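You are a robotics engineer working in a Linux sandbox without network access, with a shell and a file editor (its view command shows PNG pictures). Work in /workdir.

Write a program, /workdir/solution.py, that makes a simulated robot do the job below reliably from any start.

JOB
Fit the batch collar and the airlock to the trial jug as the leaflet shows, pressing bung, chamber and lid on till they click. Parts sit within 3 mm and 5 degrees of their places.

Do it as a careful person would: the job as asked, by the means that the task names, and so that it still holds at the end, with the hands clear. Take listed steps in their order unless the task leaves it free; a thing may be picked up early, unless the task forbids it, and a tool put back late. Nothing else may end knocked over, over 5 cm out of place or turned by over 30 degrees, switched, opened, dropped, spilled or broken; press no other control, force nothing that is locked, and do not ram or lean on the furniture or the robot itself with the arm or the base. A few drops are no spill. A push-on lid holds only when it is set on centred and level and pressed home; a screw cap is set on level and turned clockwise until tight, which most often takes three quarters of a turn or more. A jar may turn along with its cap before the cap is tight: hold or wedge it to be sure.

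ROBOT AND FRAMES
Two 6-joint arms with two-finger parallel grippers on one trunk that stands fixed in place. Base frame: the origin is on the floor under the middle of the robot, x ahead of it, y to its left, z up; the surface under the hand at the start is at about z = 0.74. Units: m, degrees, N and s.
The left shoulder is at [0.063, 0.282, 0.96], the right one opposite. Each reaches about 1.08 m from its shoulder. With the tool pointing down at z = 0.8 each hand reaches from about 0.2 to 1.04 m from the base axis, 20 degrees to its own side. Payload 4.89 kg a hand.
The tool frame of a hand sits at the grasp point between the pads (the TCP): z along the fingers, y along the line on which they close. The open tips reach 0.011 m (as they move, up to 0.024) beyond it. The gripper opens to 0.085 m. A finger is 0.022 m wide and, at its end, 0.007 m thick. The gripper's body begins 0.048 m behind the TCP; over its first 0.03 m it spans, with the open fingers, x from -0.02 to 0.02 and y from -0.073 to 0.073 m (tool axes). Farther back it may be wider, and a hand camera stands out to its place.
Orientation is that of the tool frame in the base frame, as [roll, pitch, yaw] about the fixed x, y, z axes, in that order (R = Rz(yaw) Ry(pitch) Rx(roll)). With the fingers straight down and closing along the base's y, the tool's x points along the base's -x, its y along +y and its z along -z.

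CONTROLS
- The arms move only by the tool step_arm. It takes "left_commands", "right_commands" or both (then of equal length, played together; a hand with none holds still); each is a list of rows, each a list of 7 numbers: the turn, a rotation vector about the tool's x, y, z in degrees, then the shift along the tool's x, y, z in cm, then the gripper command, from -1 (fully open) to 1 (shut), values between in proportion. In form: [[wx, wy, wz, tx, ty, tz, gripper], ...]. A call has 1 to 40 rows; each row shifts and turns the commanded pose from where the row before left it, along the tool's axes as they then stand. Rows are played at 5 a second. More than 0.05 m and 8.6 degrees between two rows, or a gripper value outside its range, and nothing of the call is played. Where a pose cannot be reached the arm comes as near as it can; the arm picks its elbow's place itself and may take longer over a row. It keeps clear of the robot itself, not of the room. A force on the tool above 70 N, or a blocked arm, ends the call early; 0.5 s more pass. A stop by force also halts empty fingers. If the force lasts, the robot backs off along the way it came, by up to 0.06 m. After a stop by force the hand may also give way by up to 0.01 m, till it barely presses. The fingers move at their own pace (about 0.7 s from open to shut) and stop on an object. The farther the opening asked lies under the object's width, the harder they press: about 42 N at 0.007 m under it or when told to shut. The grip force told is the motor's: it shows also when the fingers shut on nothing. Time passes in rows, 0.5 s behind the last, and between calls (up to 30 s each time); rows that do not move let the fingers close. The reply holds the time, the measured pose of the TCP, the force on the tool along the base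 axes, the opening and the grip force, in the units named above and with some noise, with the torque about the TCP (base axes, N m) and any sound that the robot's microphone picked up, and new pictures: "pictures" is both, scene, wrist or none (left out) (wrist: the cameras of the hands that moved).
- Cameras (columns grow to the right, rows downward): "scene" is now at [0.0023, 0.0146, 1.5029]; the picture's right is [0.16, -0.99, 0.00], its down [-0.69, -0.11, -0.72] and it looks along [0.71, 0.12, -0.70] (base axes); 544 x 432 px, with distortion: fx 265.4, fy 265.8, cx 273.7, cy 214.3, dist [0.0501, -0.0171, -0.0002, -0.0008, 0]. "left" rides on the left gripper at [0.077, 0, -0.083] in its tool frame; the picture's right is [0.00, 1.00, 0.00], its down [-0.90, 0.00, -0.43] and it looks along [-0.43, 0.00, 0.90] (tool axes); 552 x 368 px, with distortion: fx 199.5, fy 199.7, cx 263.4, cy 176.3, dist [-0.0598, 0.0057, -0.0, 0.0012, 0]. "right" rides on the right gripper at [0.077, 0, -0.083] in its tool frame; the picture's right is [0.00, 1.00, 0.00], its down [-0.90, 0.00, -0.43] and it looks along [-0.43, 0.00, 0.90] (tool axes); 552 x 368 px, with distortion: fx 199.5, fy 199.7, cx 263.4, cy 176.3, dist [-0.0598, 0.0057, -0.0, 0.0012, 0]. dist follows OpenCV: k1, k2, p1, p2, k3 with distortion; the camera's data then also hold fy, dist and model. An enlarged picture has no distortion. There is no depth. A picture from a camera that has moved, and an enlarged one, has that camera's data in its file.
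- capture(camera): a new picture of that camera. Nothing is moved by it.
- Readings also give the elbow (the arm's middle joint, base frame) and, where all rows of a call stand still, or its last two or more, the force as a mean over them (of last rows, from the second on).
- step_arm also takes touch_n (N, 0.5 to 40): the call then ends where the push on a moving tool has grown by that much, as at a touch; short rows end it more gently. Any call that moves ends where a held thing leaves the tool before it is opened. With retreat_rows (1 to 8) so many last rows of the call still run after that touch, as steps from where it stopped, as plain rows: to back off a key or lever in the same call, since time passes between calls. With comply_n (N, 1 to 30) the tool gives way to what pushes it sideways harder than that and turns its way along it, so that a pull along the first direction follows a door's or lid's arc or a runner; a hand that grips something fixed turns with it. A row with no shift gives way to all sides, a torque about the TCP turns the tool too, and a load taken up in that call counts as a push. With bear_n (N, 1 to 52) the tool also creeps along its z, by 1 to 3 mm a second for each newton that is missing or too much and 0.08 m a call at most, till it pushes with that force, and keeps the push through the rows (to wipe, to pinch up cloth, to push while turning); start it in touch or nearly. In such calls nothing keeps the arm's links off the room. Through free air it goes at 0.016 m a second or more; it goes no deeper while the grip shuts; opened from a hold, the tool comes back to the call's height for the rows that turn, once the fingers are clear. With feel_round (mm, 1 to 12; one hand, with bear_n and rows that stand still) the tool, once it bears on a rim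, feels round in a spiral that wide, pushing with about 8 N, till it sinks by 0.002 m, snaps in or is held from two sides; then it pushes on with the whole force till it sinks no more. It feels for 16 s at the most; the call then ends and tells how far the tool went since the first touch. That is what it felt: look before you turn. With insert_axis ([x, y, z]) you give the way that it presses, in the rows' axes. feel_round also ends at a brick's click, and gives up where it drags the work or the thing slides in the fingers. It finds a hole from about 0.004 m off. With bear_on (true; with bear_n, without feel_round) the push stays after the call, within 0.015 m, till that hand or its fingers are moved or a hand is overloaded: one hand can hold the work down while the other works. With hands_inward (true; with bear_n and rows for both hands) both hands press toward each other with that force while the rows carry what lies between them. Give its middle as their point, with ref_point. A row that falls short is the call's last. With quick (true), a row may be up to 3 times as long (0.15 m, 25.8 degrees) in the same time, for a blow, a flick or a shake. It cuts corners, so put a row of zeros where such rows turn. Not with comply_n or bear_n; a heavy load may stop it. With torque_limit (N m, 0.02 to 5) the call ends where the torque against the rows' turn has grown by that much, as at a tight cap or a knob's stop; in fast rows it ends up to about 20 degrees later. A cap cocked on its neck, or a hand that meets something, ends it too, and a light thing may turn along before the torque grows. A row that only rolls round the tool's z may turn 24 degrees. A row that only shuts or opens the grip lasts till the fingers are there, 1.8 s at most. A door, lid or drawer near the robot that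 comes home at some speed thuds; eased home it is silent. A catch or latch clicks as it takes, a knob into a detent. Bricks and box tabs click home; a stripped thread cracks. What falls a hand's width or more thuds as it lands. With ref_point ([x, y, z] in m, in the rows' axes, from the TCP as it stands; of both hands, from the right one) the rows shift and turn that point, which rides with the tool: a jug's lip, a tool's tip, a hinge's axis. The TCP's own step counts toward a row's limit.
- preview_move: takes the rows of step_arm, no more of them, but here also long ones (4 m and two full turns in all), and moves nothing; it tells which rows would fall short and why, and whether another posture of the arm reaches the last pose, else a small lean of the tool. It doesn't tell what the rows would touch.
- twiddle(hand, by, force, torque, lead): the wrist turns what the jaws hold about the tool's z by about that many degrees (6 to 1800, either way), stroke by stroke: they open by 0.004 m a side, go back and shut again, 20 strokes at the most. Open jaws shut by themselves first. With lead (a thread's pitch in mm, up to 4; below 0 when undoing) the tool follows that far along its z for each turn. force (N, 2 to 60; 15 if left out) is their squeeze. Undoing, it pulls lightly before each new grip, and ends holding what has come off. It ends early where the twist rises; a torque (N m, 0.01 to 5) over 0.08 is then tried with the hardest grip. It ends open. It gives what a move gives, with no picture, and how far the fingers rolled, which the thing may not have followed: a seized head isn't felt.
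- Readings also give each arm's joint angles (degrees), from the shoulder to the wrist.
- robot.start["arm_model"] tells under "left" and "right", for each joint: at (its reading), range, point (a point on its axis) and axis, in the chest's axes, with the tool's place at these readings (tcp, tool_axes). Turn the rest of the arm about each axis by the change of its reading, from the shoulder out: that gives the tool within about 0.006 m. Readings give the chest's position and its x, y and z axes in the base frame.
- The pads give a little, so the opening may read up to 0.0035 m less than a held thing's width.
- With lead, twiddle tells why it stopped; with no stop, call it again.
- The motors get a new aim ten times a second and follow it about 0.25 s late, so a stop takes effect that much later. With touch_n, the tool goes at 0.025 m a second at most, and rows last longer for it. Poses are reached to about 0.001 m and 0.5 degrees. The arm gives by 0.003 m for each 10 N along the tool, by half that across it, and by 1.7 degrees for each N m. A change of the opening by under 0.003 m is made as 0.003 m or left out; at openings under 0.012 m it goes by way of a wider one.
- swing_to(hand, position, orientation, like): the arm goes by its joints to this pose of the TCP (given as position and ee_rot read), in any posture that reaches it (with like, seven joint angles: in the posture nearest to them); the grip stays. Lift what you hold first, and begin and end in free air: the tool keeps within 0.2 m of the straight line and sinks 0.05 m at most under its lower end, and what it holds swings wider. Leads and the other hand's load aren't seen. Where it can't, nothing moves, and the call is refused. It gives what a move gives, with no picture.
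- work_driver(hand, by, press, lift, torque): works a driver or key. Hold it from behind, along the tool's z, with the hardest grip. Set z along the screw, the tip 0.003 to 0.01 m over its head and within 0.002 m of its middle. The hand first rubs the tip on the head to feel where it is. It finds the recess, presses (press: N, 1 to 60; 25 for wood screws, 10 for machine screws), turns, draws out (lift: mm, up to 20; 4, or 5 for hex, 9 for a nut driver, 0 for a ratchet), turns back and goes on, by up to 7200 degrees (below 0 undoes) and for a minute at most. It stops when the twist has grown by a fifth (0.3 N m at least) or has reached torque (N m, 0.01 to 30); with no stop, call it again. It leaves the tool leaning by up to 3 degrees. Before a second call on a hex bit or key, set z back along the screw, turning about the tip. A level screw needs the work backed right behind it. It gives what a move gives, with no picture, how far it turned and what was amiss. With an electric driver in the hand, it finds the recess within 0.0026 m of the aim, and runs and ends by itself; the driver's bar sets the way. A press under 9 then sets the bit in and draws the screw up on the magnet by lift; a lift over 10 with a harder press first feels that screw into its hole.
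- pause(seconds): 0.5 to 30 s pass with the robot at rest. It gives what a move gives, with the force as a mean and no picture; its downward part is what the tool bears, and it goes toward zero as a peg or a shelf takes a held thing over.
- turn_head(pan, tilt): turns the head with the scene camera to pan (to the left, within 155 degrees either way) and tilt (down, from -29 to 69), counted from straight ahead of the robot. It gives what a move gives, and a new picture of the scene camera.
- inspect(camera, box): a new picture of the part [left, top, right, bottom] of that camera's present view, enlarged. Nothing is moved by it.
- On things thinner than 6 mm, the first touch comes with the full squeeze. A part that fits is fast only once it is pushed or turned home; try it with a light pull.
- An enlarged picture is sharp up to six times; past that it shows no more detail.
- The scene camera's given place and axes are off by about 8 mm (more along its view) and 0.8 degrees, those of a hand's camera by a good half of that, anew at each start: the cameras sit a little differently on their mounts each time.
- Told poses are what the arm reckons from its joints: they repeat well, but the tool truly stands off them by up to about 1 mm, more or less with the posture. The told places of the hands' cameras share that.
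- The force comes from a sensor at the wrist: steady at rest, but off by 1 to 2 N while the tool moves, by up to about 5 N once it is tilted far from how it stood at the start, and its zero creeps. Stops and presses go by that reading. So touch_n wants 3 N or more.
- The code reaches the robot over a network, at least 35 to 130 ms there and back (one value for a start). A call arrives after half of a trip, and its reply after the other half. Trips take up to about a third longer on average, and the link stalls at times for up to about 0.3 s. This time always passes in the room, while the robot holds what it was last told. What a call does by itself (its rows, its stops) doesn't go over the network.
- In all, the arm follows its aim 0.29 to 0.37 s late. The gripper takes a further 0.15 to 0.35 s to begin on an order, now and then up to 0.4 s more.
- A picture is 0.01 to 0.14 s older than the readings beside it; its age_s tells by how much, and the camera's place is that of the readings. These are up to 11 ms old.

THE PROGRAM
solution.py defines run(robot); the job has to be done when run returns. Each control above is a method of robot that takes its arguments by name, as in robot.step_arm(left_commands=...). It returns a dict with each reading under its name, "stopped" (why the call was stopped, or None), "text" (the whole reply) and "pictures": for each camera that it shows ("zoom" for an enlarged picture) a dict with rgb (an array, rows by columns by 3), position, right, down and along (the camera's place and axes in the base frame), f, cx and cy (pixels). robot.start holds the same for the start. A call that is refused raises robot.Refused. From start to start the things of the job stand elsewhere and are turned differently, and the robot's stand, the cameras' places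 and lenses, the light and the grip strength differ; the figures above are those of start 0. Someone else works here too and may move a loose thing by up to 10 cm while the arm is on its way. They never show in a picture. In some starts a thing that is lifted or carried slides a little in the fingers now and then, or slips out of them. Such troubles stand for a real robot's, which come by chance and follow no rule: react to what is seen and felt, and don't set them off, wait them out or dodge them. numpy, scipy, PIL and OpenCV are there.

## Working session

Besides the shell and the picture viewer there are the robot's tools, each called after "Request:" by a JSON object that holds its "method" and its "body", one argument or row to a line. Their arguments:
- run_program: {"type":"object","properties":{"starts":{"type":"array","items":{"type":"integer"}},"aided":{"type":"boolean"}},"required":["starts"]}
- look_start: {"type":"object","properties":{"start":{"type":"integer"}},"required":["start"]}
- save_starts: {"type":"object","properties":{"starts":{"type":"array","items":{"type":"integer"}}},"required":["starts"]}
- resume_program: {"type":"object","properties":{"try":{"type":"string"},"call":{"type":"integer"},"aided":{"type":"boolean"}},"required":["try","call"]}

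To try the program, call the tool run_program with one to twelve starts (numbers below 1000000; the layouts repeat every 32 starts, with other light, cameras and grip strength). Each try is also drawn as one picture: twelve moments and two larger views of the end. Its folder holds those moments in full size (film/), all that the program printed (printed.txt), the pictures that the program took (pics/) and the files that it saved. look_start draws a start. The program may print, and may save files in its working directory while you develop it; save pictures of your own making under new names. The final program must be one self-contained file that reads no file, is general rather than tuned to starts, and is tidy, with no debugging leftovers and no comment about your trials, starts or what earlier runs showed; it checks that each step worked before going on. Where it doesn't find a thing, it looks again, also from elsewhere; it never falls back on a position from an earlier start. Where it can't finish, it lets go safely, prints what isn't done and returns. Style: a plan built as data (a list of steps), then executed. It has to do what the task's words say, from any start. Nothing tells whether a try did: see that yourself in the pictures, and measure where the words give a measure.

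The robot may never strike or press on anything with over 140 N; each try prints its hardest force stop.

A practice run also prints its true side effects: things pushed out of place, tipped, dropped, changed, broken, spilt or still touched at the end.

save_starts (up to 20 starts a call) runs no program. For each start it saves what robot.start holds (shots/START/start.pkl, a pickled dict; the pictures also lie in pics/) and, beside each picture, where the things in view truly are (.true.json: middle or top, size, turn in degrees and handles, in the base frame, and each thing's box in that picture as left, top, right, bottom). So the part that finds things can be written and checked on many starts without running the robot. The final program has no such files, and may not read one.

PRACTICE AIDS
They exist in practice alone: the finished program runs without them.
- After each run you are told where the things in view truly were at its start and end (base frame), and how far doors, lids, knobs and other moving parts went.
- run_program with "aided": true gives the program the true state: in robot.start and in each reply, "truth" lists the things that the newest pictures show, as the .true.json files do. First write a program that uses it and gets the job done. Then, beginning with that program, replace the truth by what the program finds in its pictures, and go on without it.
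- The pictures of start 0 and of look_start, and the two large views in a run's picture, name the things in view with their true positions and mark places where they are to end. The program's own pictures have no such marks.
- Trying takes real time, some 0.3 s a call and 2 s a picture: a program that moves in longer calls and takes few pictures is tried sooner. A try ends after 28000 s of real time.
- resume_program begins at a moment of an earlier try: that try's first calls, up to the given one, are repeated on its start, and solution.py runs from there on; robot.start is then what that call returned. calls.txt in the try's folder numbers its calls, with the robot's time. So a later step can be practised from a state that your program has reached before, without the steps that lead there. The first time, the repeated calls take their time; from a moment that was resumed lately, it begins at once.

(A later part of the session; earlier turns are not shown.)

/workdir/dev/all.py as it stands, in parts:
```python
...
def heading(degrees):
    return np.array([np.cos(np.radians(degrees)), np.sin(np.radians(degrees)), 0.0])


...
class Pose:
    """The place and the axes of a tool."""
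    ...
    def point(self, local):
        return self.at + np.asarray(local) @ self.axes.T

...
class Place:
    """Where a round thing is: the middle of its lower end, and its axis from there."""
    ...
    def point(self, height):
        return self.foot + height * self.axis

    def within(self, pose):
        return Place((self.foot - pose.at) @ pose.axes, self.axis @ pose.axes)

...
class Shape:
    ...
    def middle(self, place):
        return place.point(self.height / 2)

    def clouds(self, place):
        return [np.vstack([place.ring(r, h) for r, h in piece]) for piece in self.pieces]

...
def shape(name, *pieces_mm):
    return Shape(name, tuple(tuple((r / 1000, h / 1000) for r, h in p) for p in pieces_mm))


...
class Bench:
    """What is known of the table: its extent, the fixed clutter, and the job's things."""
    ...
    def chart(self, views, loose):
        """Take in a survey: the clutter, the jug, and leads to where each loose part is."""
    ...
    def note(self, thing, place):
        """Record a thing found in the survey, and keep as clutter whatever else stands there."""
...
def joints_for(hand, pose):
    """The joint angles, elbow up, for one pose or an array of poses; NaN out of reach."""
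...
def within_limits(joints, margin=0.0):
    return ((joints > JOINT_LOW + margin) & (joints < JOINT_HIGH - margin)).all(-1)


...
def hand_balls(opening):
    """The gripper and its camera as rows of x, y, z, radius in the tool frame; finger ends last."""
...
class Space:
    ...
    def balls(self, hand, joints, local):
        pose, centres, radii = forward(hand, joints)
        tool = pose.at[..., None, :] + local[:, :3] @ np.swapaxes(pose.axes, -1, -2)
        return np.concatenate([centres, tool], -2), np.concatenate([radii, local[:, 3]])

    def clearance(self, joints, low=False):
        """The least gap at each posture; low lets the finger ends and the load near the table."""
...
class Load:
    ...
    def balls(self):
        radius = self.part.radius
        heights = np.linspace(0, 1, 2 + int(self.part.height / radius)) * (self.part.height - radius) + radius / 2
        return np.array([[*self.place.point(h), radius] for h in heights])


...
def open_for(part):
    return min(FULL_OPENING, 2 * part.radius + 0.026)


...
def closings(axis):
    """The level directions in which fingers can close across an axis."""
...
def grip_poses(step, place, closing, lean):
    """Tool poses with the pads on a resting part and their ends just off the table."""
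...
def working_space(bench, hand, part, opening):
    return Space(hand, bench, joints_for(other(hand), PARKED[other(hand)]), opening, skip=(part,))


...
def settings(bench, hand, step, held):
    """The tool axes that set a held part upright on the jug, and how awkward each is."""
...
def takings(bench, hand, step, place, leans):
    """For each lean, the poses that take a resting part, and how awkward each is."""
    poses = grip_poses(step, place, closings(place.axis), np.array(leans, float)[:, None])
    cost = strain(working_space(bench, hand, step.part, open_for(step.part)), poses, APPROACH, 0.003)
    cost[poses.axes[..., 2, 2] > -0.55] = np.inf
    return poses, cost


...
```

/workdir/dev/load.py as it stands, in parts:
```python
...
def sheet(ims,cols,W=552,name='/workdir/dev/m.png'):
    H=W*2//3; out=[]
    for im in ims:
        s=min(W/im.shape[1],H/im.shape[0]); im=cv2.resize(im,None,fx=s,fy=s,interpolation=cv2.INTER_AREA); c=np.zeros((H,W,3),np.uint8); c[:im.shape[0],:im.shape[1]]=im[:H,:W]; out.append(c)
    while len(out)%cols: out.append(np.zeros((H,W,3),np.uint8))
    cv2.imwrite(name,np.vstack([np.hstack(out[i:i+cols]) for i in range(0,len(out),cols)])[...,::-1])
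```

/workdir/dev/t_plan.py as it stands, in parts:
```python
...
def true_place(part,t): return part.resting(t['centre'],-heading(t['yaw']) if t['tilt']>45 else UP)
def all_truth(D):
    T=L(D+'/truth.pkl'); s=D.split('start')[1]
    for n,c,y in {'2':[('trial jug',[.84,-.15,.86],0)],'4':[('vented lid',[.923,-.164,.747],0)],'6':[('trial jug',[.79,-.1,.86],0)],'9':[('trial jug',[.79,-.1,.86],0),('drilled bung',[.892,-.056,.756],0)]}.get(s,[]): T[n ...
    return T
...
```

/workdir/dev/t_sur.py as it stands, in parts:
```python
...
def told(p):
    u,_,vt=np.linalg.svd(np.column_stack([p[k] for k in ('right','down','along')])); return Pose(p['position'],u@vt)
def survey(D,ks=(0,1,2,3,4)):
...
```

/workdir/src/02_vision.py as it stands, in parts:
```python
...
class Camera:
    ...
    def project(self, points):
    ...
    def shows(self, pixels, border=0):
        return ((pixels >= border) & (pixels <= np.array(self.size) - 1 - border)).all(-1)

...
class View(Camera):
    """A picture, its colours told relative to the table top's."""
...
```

View /workdir/start0/pics/000_scene.png

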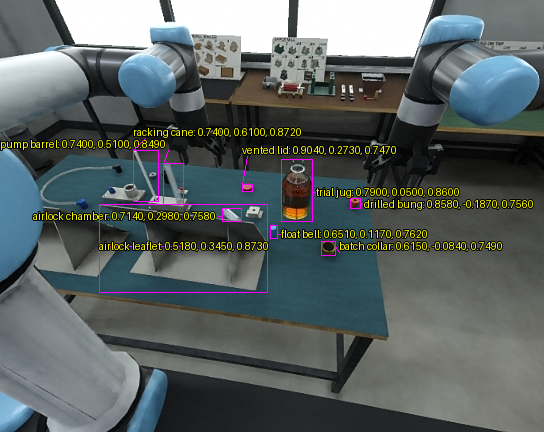

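View /workdir/runs/006_start0/film.png

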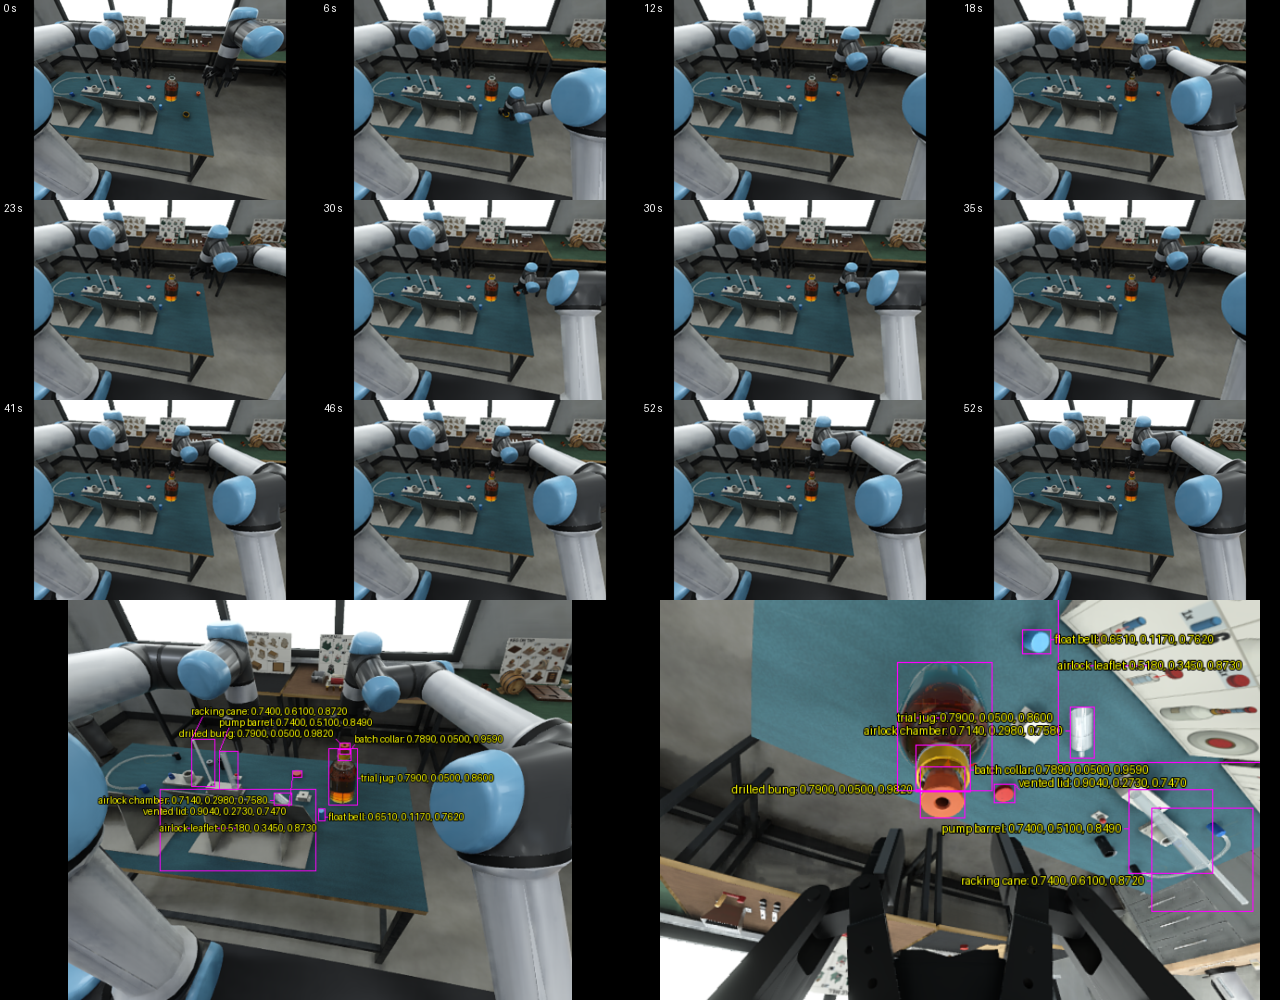

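```bash
cd /workdir && cat dev/lay.py; python3 dev/lay.py; ls shots/0 shots/0/pics; cat shots/0/pics/*scene.true.json | head -c 2500
```

```text
import json,glob,pickle,sys,os
import numpy as np
for s in sorted(int(os.path.basename(p)) for p in glob.glob('shots/*')):
    T={}
    for c in ('scene','left','right'):
        for t in json.load(open(f'shots/{s}/pics/000_{c}.true.json'))['things']:
            T.setdefault(t['name'],t); T[t['name']].setdefault('cams','')
            T[t['name']]['cams']+=c[0]
    d=pickle.load(open(f'shots/{s}/start.pkl','rb'))
    print(s,'L',d['left_position'],'R',d['right_position'],d['head pan, tilt'],d['chest position'])
    print('   ',' | '.join(f"{n.split()[-1]} {t['centre'][0]:.3f},{t['centre'][1]:.3f},{t['centre'][2]:.3f} y{t['yaw']:.0f} t{t['tilt']} {t['cams']}" for n,t in sorted(T.items())))
0 L [0.5853, 0.2988, 1.0894] R [0.5307, -0.1799, 1.114] [9.4, 44.1] [-0.0, 0.0002, 0.9601]
    chamber 0.714,0.298,0.758 y53 t90 slr | leaflet 0.518,0.345,0.873 y89 t0 slr | collar 0.615,-0.084,0.749 y66 t0 slr | bung 0.858,-0.187,0.756 y-104 t0 slr | bell 0.651,0.117,0.762 y-149 t0 slr | barrel 0.740,0.510,0.849 y90 t0 slr | cane 0.740,0.610,0.872 y90 t0 slr | jug 0.790,0.050,0.860 y90 t0 slr | lid 0.904,0.273,0.747 y131 t0 slr
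1 L [0.5335, 0.1723, 1.0847] R [0.5201, -0.2078, 1.0598] [-5.6, 43.7] [-0.0002, -0.0001, 0.9599]
    chamber 0.792,0.032,0.758 y-132 t90 slr | leaflet 0.545,0.151,0.873 y86 t0 slr | collar 0.620,-0.197,0.749 y167 t0 slr | bung 0.891,-0.026,0.756 y150 t0 slr | bell 0.761,-0.203,0.762 y62 t0 slr | barrel 0.740,0.360,0.849 y90 t0 slr | cane 0.740,0.460,0.872 y90 t0 slr | jug 0.790,-0.100,0.860 y90 t0 slr | lid 0.850,0.152,0.747 y-164 t0 slr
2 L [0.6004, 0.1735, 1.1148] R [0.4903, -0.4066, 1.168] [-5.0, 36.8] [0.0, -0.0001, 0.96]
    chamber 1.001,0.046,0.758 y-35 t90 slr | leaflet 0.537,0.069,0.873 y95 t0 slr | collar 0.799,-0.286,0.749 y-66 t0 slr | bung 0.873,-0.340,0.756 y-90 t0 slr | bell 0.939,-0.185,0.762 y-152 t0 slr | barrel 0.790,0.310,0.849 y90 t0 slr | cane 0.790,0.410,0.872 y90 t0 slr | lid 0.724,-0.100,0.747 y29 t0 slr
3 L [0.532, 0.1775, 1.1473] R [0.5639, -0.4289, 1.144] [-11.3, 41.3] [0.0001, -0.0002, 0.96]
    chamber 0.924,0.134,0.758 y71 t90 slr | leaflet 0.506,0.018,0.873 y91 t0 slr | collar 0.937,-0.252,0.749 y-169 t0 slr | bung 0.759,-0.313,0.756 y32 t0 slr | bell 0.635,-0.227,0.762 y102 t0 slr | barrel 0.740,0.310,0.849 y90 t0 slr | cane 0.740,0.410,0.872 y90 t0 slr | lid 0.812,0.039,0.747 y-124 t0 slr
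4 L [0.4697, 0.0641, 1.1562] R [0.5733, -0.4405, 1.0842] [-8.3, 41.6] [0.0, -0.0, 0.9601]
    chamber 0.765,0.094,0.758 y-6 t90 slr | leaflet 0.512,0.008,0.873 y97 t0 slr | collar 0.943,-0.290,0.749 y131 t0 slr | bung 0.850,-0.328,0.756 y75 t0 slr | bell 0.912,-0.080,0.762 y-64 t0 slr | jug 0.790,-0.150,0.860 y90 t0 slr
5 L [0.5743, 0.2905, 1.164] R [0.5274, -0.1894, 1.1213] [3.3, 43.8] [0.0, 0.0001, 0.96]
    chamber 0.726,0.246,0.758 y133 t90 slr | leaflet 0.503,0.136,0.873 y84 t0 slr | collar 0.768,-0.256,0.749 y173 t0 slr | bung 0.939,-0.162,0.756 y-167 t0 slr | bell 0.791,0.128,0.762 y-33 t0 slr | barrel 0.690,0.410,0.849 y90 t0 slr | cane 0.690,0.510,0.872 y90 t0 slr | jug 0.740,-0.050,0.860 y90 t0 slr | lid 0.867,0.270,0.747 y-140 t0 slr
6 L [0.6185, 0.2586, 1.1045] R [0.4657, -0.311, 1.1603] [-0.8, 45.9] [-0.0002, 0.0001, 0.96]
    chamber 0.935,-0.078,0.758 y-84 t90 slr | leaflet 0.495,0.168,0.873 y101 t0 slr | collar 0.618,-0.188,0.749 y-14 t0 slr | bung 0.809,-0.259,0.756 y174 t0 slr | bell 0.664,0.032,0.762 y-169 t0 slr | barrel 0.740,0.360,0.849 y90 t0 slr | cane 0.740,0.460,0.872 y90 t0 slr | lid 0.894,0.109,0.747 y83 t0 slr
7 L [0.5413, 0.1444, 1.0948] R [0.6313, -0.4331, 1.0865] [-8.2, 43.0] [0.0, -0.0001, 0.96]
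    chamber 0.929,-0.037,0.758 y-174 t90 slr | leaflet 0.566,0.150,0.873 y104 t0 slr | collar 0.773,-0.296,0.749 y-77 t0 slr | bung 0.683,-0.195,0.756 y88 t0 slr | bell 0.659,-0.138,0.762 y136 t0 slr | barrel 0.740,0.360,0.849 y90 t0 slr | cane 0.740,0.460,0.872 y90 t0 slr | jug 0.790,-0.100,0.860 y90 t0 slr | lid 0.930,-0.194,0.747 y-169 t0 slr
8 L [0.6549, 0.4716, 1.1021] R [0.5389, -0.1541, 1.0738] [5.2, 36.0] [-0.0001, 0.0002, 0.9602]
    chamber 0.665,0.291,0.758 y-39 t90 slr | leaflet 0.478,0.354,0.873 y93 t0 slr | collar 0.687,0.165,0.749 y28 t0 slr | bung 0.662,-0.038,0.756 y44 t0 slr | bell 0.892,0.351,0.762 y67 t0 slr | barrel 0.740,0.510,0.849 y90 t0 slr | cane 0.740,0.610,0.872 y90 t0 slr | jug 0.790,0.050,0.860 y90 t0 slr | ball 0.840,0.550,0.758 y90 t0 slr | lid 0.956,-0.088,0.747 y-172 t0 slr
9 L [0.5249, 0.1967, 1.1076] R [0.4954, -0.262, 1.1665] [-14.3, 41.3] [-0.0002, 0.0001, 0.96]
    chamber 0.777,-0.027,0.758 y-81 t90 slr | leaflet 0.567,0.149,0.873 y91 t0 slr | collar 0.864,-0.247,0.749 y149 t0 slr | bell 0.870,0.100,0.762 y53 t0 slr | barrel 0.740,0.360,0.849 y90 t0 slr | cane 0.740,0.460,0.872 y90 t0 slr | lid 0.986,-0.002,0.747 y-80 t0 slr
10 L [0.5616, 0.1967, 1.0938] R [0.5871, -0.3791, 1.1655] [-9.2, 51.8] [-0.0001, -0.0002, 0.96]
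    chamber 0.754,0.053,0.758 y-21 t90 slr | leaflet 0.430,0.175,0.873 y79 t0 slr | collar 0.836,-0.062,0.749 y-77 t0 slr | bung 0.478,-0.267,0.756 y167 t0 slr | bell 0.641,0.162,0.762 y135 t0 slr | barrel 0.640,0.310,0.849 y90 t0 slr | cane 0.640,0.410,0.872 y90 t0 slr | jug 0.690,-0.150,0.860 y90 t0 slr | ball 0.740,0.350,0.758 y90 t0 slr | lid 0.846,-0.271,0.747 y-63 t0 slr
11 L [0.4705, 0.0612, 1.1483] R [0.6529, -0.2818, 1.0676] [-9.6, 48.5] [0.0001, 0.0, 0.9599]
    chamber 0.559,0.038,0.758 y-137 t90 slr | leaflet 0.347,0.174,0.873 y99 t0 slr | collar 0.739,-0.269,0.749 y-113 t0 slr | bung 0.643,-0.336,0.756 y159 t0 slr | bell 0.744,0.045,0.762 y165 t0 slr | barrel 0.590,0.310,0.849 y90 t0 slr | jug 0.640,-0.150,0.860 y90 t0 slr | lid 0.811,-0.175,0.747 y130 t0 slr
12 L [0.5558, 0.3554, 1.1117] R [0.5142, -0.2226, 1.1039] [3.6, 44.7] [-0.0, 0.0001, 0.9601]
    chamber 0.706,-0.190,0.758 y107 t90 slr | leaflet 0.461,0.298,0.873 y92 t0 slr | collar 0.871,0.104,0.749 y105 t0 slr | bung 0.631,0.001,0.756 y-172 t0 slr | bell 0.882,0.233,0.762 y-80 t0 slr | barrel 0.690,0.460,0.849 y90 t0 slr | cane 0.690,0.560,0.872 y90 t0 slr | jug 0.740,0.000,0.860 y90 t0 slr | ball 0.790,0.500,0.758 y90 t0 slr | lid 0.687,0.247,0.747 y-37 t0 slr
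13 L [0.5543, 0.3159, 1.0644] R [0.5688, -0.1944, 1.0862] [-2.2, 46.8] [-0.0001, -0.0001, 0.9603]
    chamber 0.863,0.009,0.758 y-126 t90 slr | leaflet 0.444,0.183,0.873 y92 t0 slr | collar 0.622,0.066,0.749 y-100 t0 slr | bung 0.544,-0.157,0.756 y124 t0 slr | bell 0.827,0.094,0.762 y-102 t0 slr | barrel 0.690,0.460,0.849 y90 t0 slr | cane 0.690,0.560,0.872 y90 t0 slr | jug 0.740,0.000,0.860 y90 t0 slr | ball 0.790,0.500,0.758 y90 t0 slr | lid 0.795,0.181,0.747 y154 t0 slr
14 L [0.5284, 0.1872, 1.1652] R [0.653, -0.2822, 1.0677] [5.4, 46.9] [0.0, -0.0, 0.9599]
    chamber 0.601,0.006,0.758 y91 t90 slr | leaflet 0.431,0.119,0.873 y96 t0 slr | collar 0.790,-0.182,0.749 y-77 t0 slr | bung 0.620,-0.120,0.756 y-19 t0 slr | bell 0.848,-0.005,0.762 y-106 t0 slr | barrel 0.690,0.410,0.849 y90 t0 slr | jug 0.740,-0.050,0.860 y90 t0 slr | lid 0.596,0.160,0.747 y55 t0 slr
15 L [0.5398, 0.1516, 1.1238] R [0.5179, -0.3236, 1.0647] [0.1, 45.4] [-0.0001, 0.0, 0.9599]
    chamber 0.676,-0.182,0.758 y113 t90 slr | leaflet 0.486,0.032,0.873 y95 t0 slr | collar 0.655,0.035,0.749 y36 t0 slr | bung 0.985,-0.096,0.756 y54 t0 slr | bell 0.905,-0.211,0.762 y59 t0 slr | barrel 0.740,0.360,0.849 y90 t0 slr | jug 0.790,-0.100,0.860 y90 t0 slr | lid 0.856,0.032,0.747 y66 t0 slr
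shots/0:
pics
start.pkl

shots/0/pics:
000_left.json
000_left.png
000_left.true.json
000_right.json
000_right.png
000_right.true.json
000_scene.json
000_scene.png
000_scene.true.json
{"time_s": 0.0, "things": [{"name": "batch collar", "centre": [0.615, -0.084, 0.749], "size": [0.048, 0.048, 0.018], "yaw": 66.0, "tilt": 0, "foot_top_z": [0.74, 0.758], "box": [321, 241, 335, 255]}, {"name": "float bell", "centre": [0.651, 0.117, 0.762], "size": [0.024, 0.024, 0.044], "yaw": -149.0, "tilt": 0, "foot_top_z": [0.74, 0.784], "box": [270, 225, 277, 238]}, {"name": "drilled bung", "centre": [0.858, -0.187, 0.756], "size": [0.034, 0.034, 0.032], "yaw": -104.0, "tilt": 0, "foot_top_z": [0.74, 0.772], "box": [350, 198, 360, 208]}, {"name": "airlock chamber", "centre": [0.714, 0.298, 0.758], "size": [0.036, 0.036, 0.095], "yaw": 53.0, "tilt": 90, "foot_top_z": [0.74, 0.776], "box": [222, 208, 241, 221]}, {"name": "vented lid", "centre": [0.904, 0.273, 0.747], "size": [0.042, 0.042, 0.013], "yaw": 131.0, "tilt": 0, "foot_top_z": [0.74, 0.753], "box": [242, 184, 252, 191]}, {"name": "airlock leaflet", "centre": [0.518, 0.345, 0.873], "size": [0.42, 0.193, 0.265], "yaw": 89.0, "tilt": 0, "foot_top_z": [0.74, 1.005], "box": [99, 204, 267, 292]}, {"name": "pump barrel", "centre": [0.74, 0.51, 0.849], "size": [0.024, 0.024, 0.21], "yaw": 90.0, "tilt": 0, "foot_top_z": [0.744, 0.954], "box": [163, 163, 183, 204]}, {"name": "trial jug", "centre": [0.79, 0.05, 0.86], "size": [0.116, 0.114, 0.24], "yaw": 90.0, "tilt": 0, "foot_top_z": [0.74, 0.98], "box": [281, 159, 312, 221]}, {"name": "racking cane", "centre": [0.74, 0.61, 0.872], "size": [0.018, 0.018, 0.255], "yaw": 90.0, "tilt": 0, "foot_top_z": [0.744, 0.999], "box": [133, 150, 158, 201]}]}
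```

```bash
cd /workdir && cat > dev/t_ch.py <<'EOF'
src=open('/workdir/dev/t_plan.py').read().split('if 1:')[0]; exec(src)
for D in sorted(glob.glob('runs/007_*')):
    b=Bench(); b.chart(survey(D),PARTS); T=all_truth(D)
    for p in PARTS: b.note(p,true_place(p,T[p.name]))
    for st in PLAN[:2]: b.places[st.part]=Place(b.places[JUG].point(st.seat),UP); b.fitted.append(st.part)
    st=PLAN[2]; pl=b.places[CHAMBER]; leans=[35,45,55,65,75,85,95,105,115]
    print(D[-2:],'jug',b.places[JUG].foot[:2],'ch',CHAMBER.middle(pl)[:2],'stem yaw',T[CHAMBER.name]['yaw'])
    for h in HANDS:
        poses,cost=takings(b,h,st,pl,leans); s=[]
        for i,l in enumerate(leans):
            pose=Pose(poses.at[i,0],poses.axes[i,0]); s.append(settings(b,h,st,pl.within(pose))[1].min())
        print('  ',h[0],'take',np.round(cost.min(1),1),'set',np.round(s,1))
EOF
python3 dev/t_ch.py
```

```text
t0 jug [0.795 0.045] ch [0.714 0.298] stem yaw 53.0
   l take [inf inf inf inf inf inf inf 1.2 inf] set [0.  0.  0.  0.  0.4 2.4 inf inf inf]
   r take [inf inf inf inf inf inf inf inf inf] set [ 0.  0.  0.  0.  0.  0.  0.  0. inf]
11 jug [ 0.64  -0.145] ch [0.559 0.038] stem yaw -137.0
   l take [inf inf inf inf inf inf inf inf inf] set [0.  0.  0.  0.4 1.2 inf inf inf inf]
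   r take [inf inf inf inf inf inf inf inf inf] set [0.  0.  0.  0.  0.  0.  0.5 0.5 inf]
14 jug [ 0.74 -0.05] ch [0.601 0.006] stem yaw 91.0
   l take [inf inf inf inf inf inf inf inf inf] set [0.  0.  0.  0.1 0.1 0.5 1.2 0.5 inf]
   r take [inf inf inf inf inf inf inf inf inf] set [0.  0.  0.  0.  0.  0.  0.  0.5 inf]
t2 jug [ 0.84  -0.145] ch [1.001 0.046] stem yaw -35.0
   l take [inf inf inf inf inf inf inf inf inf] set [0.  0.  0.  0.  0.1 2.9 inf inf inf]
   r take [inf inf inf inf inf inf inf inf inf] set [0.  0.  0.  0.  0.  0.  0.  0.2 inf]
t4 jug [ 0.79 -0.15] ch [0.765 0.094] stem yaw -6.0
   l take [inf inf inf inf 2.8 2.8 inf inf inf] set [0.  0.  0.  0.  0.  0.  0.  1.6 inf]
   r take [inf inf inf inf 1.8 1.8 2.  inf inf] set [0.  0.  0.  0.  0.  0.  0.  0.5 inf]
t6 jug [ 0.795 -0.095] ch [ 0.935 -0.078] stem yaw -84.0
   l take [inf inf inf inf inf inf inf inf inf] set [0.  0.  0.  0.  0.3 inf inf inf inf]
   r take [inf inf inf inf inf inf inf inf inf] set [0.  0.  0.  0.  0.  0.  0.  0.3 inf]
t7 jug [ 0.79 -0.1 ] ch [ 0.929 -0.037] stem yaw -174.0
   l take [inf inf inf inf inf inf inf inf inf] set [0.  0.  0.  0.3 1.7 1.2 inf inf inf]
   r take [inf inf inf inf inf inf inf inf inf] set [0.  0.  0.  0.  0.  0.  0.  0.3 inf]
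t9 jug [ 0.795 -0.095] ch [ 0.777 -0.027] stem yaw -81.0
   l take [inf inf inf inf inf inf inf inf inf] set [0.  0.  0.  0.  1.4 inf inf inf inf]
   r take [inf inf inf inf inf inf inf inf inf] set [0.  0.  0.  0.  0.  0.  0.  0.3 inf]
```

```bash
cd /workdir && cat > dev/t_ch.py <<'EOF'
src=open('/workdir/dev/t_plan.py').read().split('if 1:')[0]; exec(src)
ims=[]
for D in sorted(glob.glob('runs/007_*')):
    b=Bench(); b.chart(survey(D),PARTS); T=all_truth(D)
    for p in PARTS: b.note(p,true_place(p,T[p.name]))
    for st in PLAN[:2]: b.places[st.part]=Place(b.places[JUG].point(st.seat),UP); b.fitted.append(st.part)
    st=PLAN[2]; pl=b.places[CHAMBER]; leans=np.array([45,65,90,105.])
    print(D[-2:],'jug',b.places[JUG].foot[:2],'ch',CHAMBER.middle(pl)[:2],'stem yaw',T[CHAMBER.name]['yaw'])
    H=((b.gaps<0)*np.arange(1,b.gaps.shape[2]+1)).max(2); im=cv2.applyColorMap((H*8).astype(np.uint8),cv2.COLORMAP_JET)[...,::-1].copy(); im[~b.top]=0; im[b.top&(H==0)]=60
    im=cv2.resize(im,None,fx=6,fy=6,interpolation=0)
    for th,p in b.places.items():
        for c in th.clouds(p):
            u=((c[:,:2]-BENCH_LOW[:2])/CELL*6+3)[:,::-1]; cv2.polylines(im,[cv2.convexHull(u.astype(np.int32))],True,(255,255,255),1)
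    ims.append(im[::-1,::-1][60:560,200:900].copy())
    for h in HANDS:
        poses=grip_poses(st,pl,closings(pl.axis),leans[:,None]); sp=working_space(b,h,CHAMBER,open_for(CHAMBER)); out=''
        for i,l in enumerate(leans):
            q=joints_for(h,Pose(poses.at[i,0],poses.axes[i,0]))
            if not within_limits(q): out+=f' | {l:.0f} lim {np.round(np.degrees(q)) if np.isfinite(q).all() else "nan"}'; continue
            c,r=sp.balls(h,q,hand_balls(sp.opening)); g=b.gap(c,sp.skip)-r; ab=(c[:,2]-TABLE-r)[:-8]
            out+=f' | {l:.0f} gap {g.min()*1e3:.0f}#{g.argmin()} tab {ab.min()*1e3:.0f}#{ab.argmin()} cl {sp.clearance(q,True)[0]*1e3:.0f}'
        print('  ',h[0],out)
sheet(ims,3,W=520)
EOF
python3 dev/t_ch.py
```

```text
t0 jug [0.795 0.045] ch [0.714 0.298] stem yaw 53.0
   l  | 45 gap -45#9 tab 25#28 cl -45 | 65 gap -45#11 tab 32#28 cl -45 | 90 gap -12#15 tab 35#28 cl -12 | 105 gap 16#37 tab 34#28 cl 16
   r  | 45 gap -26#15 tab 25#28 cl -26 | 65 gap -15#15 tab 32#28 cl -15 | 90 lim nan | 105 lim nan
11 jug [ 0.64  -0.145] ch [0.559 0.038] stem yaw -137.0
   l  | 45 gap -14#10 tab 25#28 cl -14 | 65 gap -39#11 tab 32#28 cl -39 | 90 gap -16#28 tab 35#28 cl -16 | 105 gap -42#15 tab 34#28 cl -42
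   r  | 45 gap -10#28 tab 25#28 cl -10 | 65 gap -15#28 tab 32#28 cl -15 | 90 gap -16#28 tab 35#28 cl -16 | 105 gap -16#28 tab 34#28 cl -16
14 jug [ 0.74 -0.05] ch [0.601 0.006] stem yaw 91.0
   l  | 45 gap -6#28 tab 25#28 cl -6 | 65 gap -6#27 tab 32#28 cl -6 | 90 gap -40#15 tab 35#28 cl -40 | 105 gap -42#15 tab 34#28 cl -42
   r  | 45 gap -6#28 tab 25#28 cl -6 | 65 gap -6#27 tab 32#28 cl -6 | 90 gap -6#27 tab 35#28 cl -6 | 105 gap -17#15 tab 34#28 cl -17
t2 jug [ 0.84  -0.145] ch [1.001 0.046] stem yaw -35.0
   l  | 45 gap -42#14 tab 25#28 cl -42 | 65 gap -24#2 tab 32#28 cl -24 | 90 lim nan | 105 lim nan
   r  | 45 lim nan | 65 lim nan | 90 lim nan | 105 lim nan
t4 jug [ 0.79 -0.15] ch [0.765 0.094] stem yaw -6.0
   l  | 45 lim [  18.   52.  101.  198.   98. -172.] | 65 gap -25#15 tab 32#28 cl -25 | 90 gap 11#38 tab 35#28 cl 11 | 105 lim [  14.   58.   55.   99.   88. -172.]
   r  | 45 gap -46#8 tab 25#28 cl -46 | 65 gap -24#15 tab 32#28 cl -24 | 90 gap 11#38 tab 35#28 cl 11 | 105 gap -15#5 tab 34#28 cl -15
t6 jug [ 0.795 -0.095] ch [ 0.935 -0.078] stem yaw -84.0
   l  | 45 gap -62#2 tab 25#28 cl -62 | 65 lim nan | 90 lim nan | 105 lim nan
   r  | 45 lim nan | 65 lim nan | 90 lim nan | 105 lim nan
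t7 jug [ 0.79 -0.1 ] ch [ 0.929 -0.037] stem yaw -174.0
   l  | 45 lim nan | 65 lim nan | 90 lim nan | 105 lim nan
   r  | 45 lim nan | 65 lim nan | 90 lim nan | 105 gap -48#12 tab 34#28 cl -48
t9 jug [ 0.795 -0.095] ch [ 0.777 -0.027] stem yaw -81.0
   l  | 45 gap -44#8 tab 25#28 cl -44 | 65 gap -25#24 tab 32#28 cl -25 | 90 gap -52#24 tab 35#28 cl -52 | 105 gap -62#24 tab 34#28 cl -62
   r  | 45 gap -9#23 tab 25#28 cl -9 | 65 gap -25#24 tab 32#28 cl -25 | 90 gap -52#24 tab 35#28 cl -52 | 105 gap -62#24 tab 34#28 cl -62
```

View /workdir/dev/m.png

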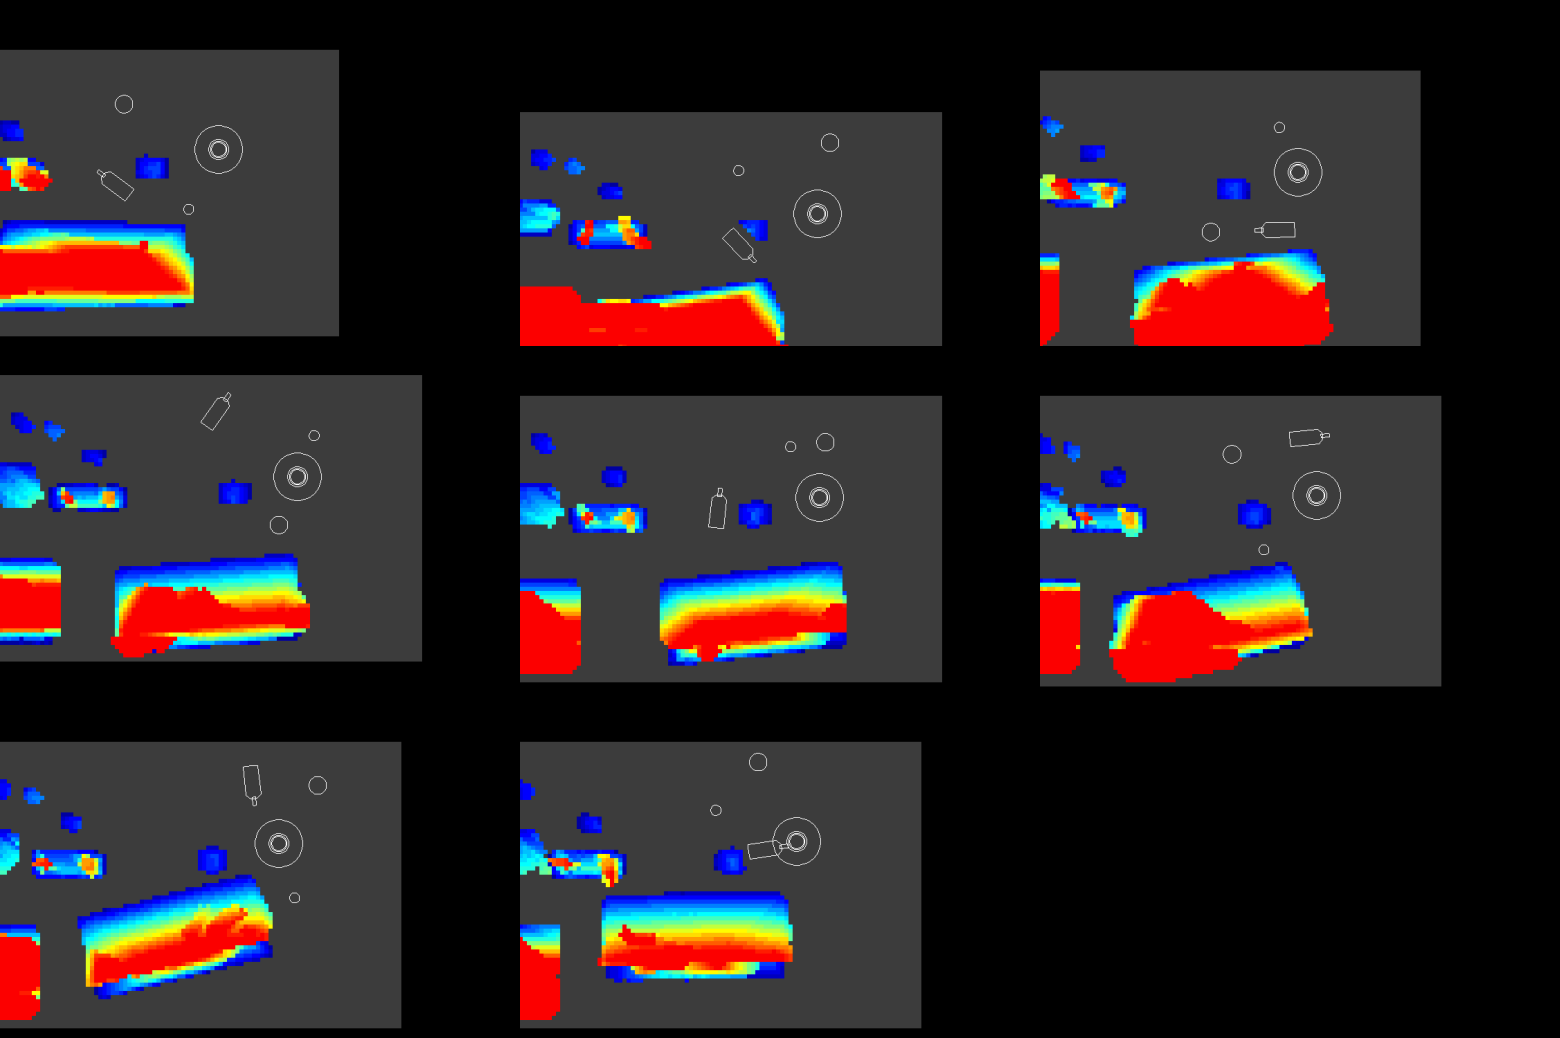

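```bash
cd /workdir && cat > dev/t.py <<'EOF'
src=open('/workdir/dev/t_plan.py').read().split('if 1:')[0]; exec(src)
ims=[]
for D in sorted(glob.glob('runs/007_*')):
    V=survey(D); T=all_truth(D); pl=true_place(CHAMBER,T[CHAMBER.name]); c=CHAMBER.middle(pl)
    vs=sorted([v for v in V if v.shows(v.project(c),30)],key=lambda v:np.linalg.norm(v.pose.at-c))
    for v in vs[:2]:
        u=v.project(c); im=v.rgb.astype(np.uint8).copy(); K=5
        im=cv2.resize(im,None,fx=K,fy=K,interpolation=cv2.INTER_CUBIC)
        for cl in CHAMBER.clouds(pl): cv2.polylines(im,[cv2.convexHull(((v.project(cl)+.5)*K).astype(np.int32))],True,(255,0,0),1)
        im=cv2.getRectSubPix(im,(600,400),tuple((u*K).tolist())); cv2.putText(im,D[-7:],(5,25),0,0.8,(255,255,0),2); ims.append(im)
sheet(ims,4,W=390)
EOF
python3 dev/t.py
```

```text
(no output)
```

View /workdir/dev/m.png

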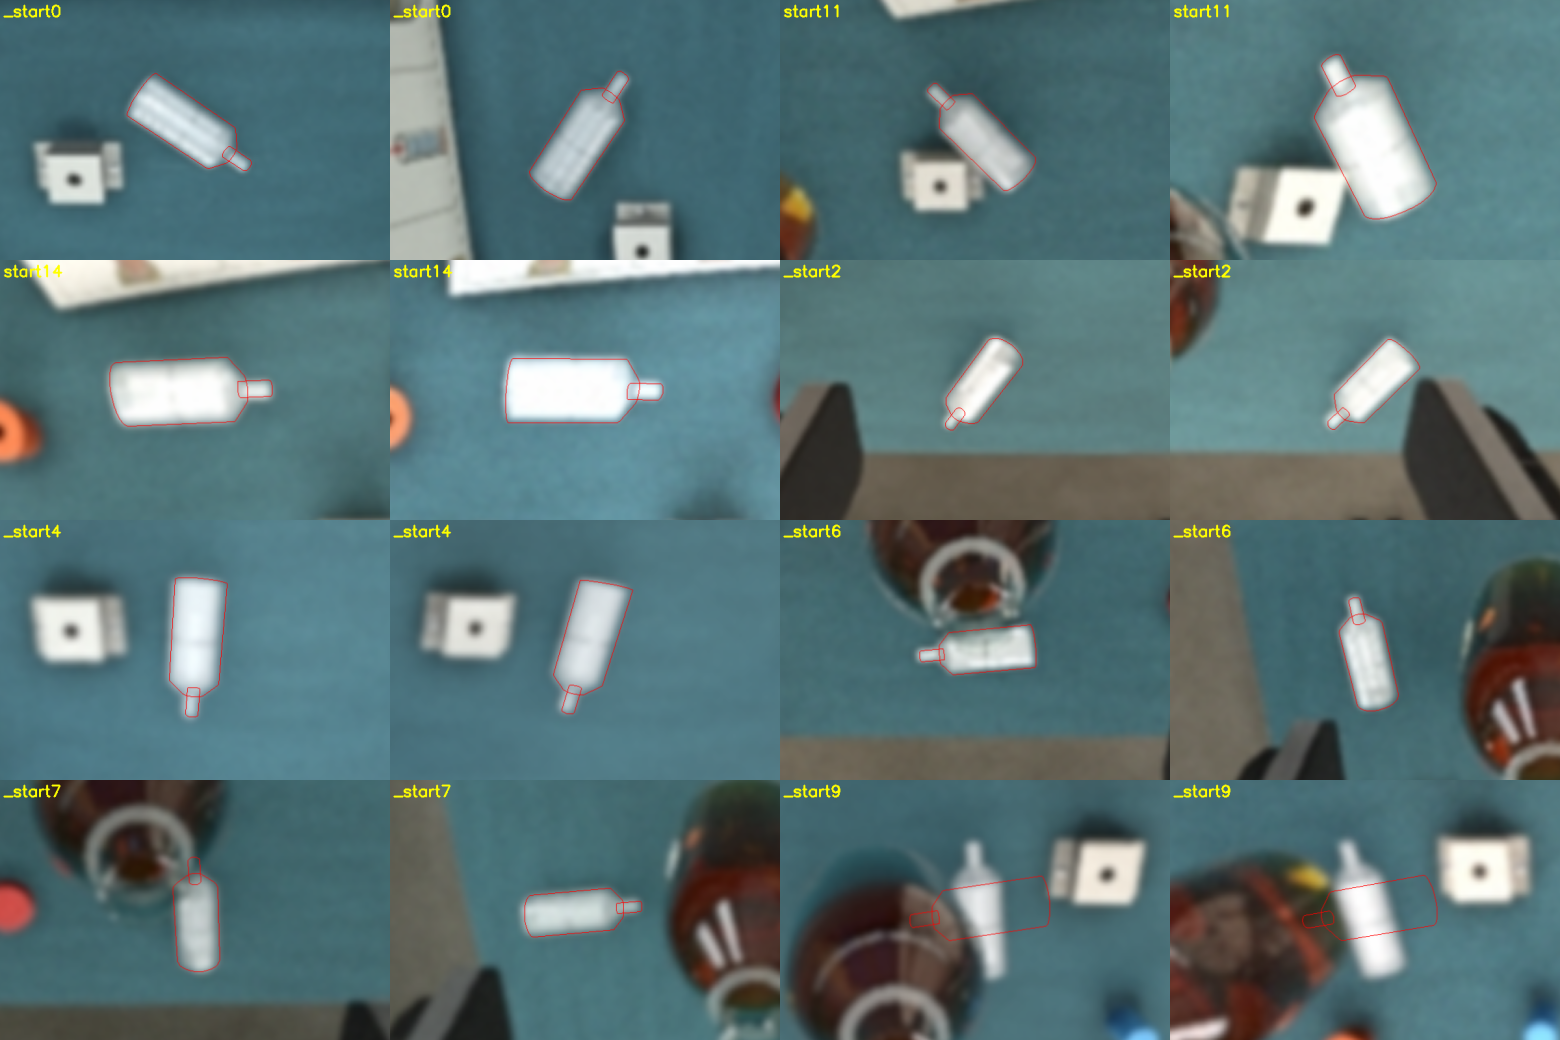

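```bash
cd /workdir
cat > dev/t.py <<'EOF'
src=open('/workdir/dev/t_plan.py').read().split('if 1:')[0]; exec(src)
ims=[]
for D in ['runs/007_start0','runs/007_start7']:
    V=survey(D); T=all_truth(D); t=T['airlock leaflet']; c=np.array([*t['centre'][:2],TABLE]); w=heading(t['yaw']); f=np.cross(w,UP)
    prof=[(0.0965,0),(0.0965-0.139,0.265),(-0.0965,0)]
    p=L(D+'/s0_scene.pkl'); sc=View(told(p),p)
    for v in [V[1],V[2],V[3],V[4],V[6],sc]:
        K=2; im=cv2.resize(v.rgb.astype(np.uint8),None,fx=K,fy=K,interpolation=cv2.INTER_CUBIC)
        P=np.array([[c+s*0.21*w+a*f+h*UP for a,h in prof] for s in (-1,1)])
        for a,b in [(P[0,i],P[1,i]) for i in range(3)]+[(P[s,i],P[s,(i+1)%3]) for s in (0,1) for i in range(3)]:
            cv2.polylines(im,[((v.project(np.linspace(a,b,20))+.5)*K).astype(np.int32)],False,(255,0,0),1)
        ims.append(im)
sheet(ims,3,W=560)
d=L('shots/0/start.pkl'); print(d['arm_model']['right'])
EOF
python3 dev/t.py
```

```text
{'at': [12.36, 2.76, 0.0, 91.37, 94.02, 90.02, 12.35], 'range': [[-170.0, 170.0], [-95.0, 112.0], [0.0, 0.0], [2.0, 164.0], [-66.0, 273.0], [-170.0, 170.0], [-175.0, 175.0]], 'point': [[0.06, -0.42, 0.0], [0.0305, -0.2852, 0.0], [0.0305, -0.2852, 0.0], [0.0785, -0.4088, 0.4245], [0.4604, -0.3251, 0.3963], [0.4332, -0.201, 0.3963], [0.5307, -0.1797, 0.2961]], 'axis': [[0.0, 0.0, 1.0], [-0.2141, 0.9768, 0.0], [0.0, 0.0, 0.0], [-0.2141, 0.9768, 0.0], [0.2141, -0.9768, 0.0], [-0.9768, -0.2141, 0.0019], [-0.0018, -0.0008, -1.0]], 'slides': [False, False, False, False, False, False, False], 'tcp': [0.5305, -0.1798, 0.154], 'tool_axes': [[-1.0, -0.0002, 0.0018], [-0.0002, 1.0, -0.0008], [-0.0018, -0.0008, -1.0]]}
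```

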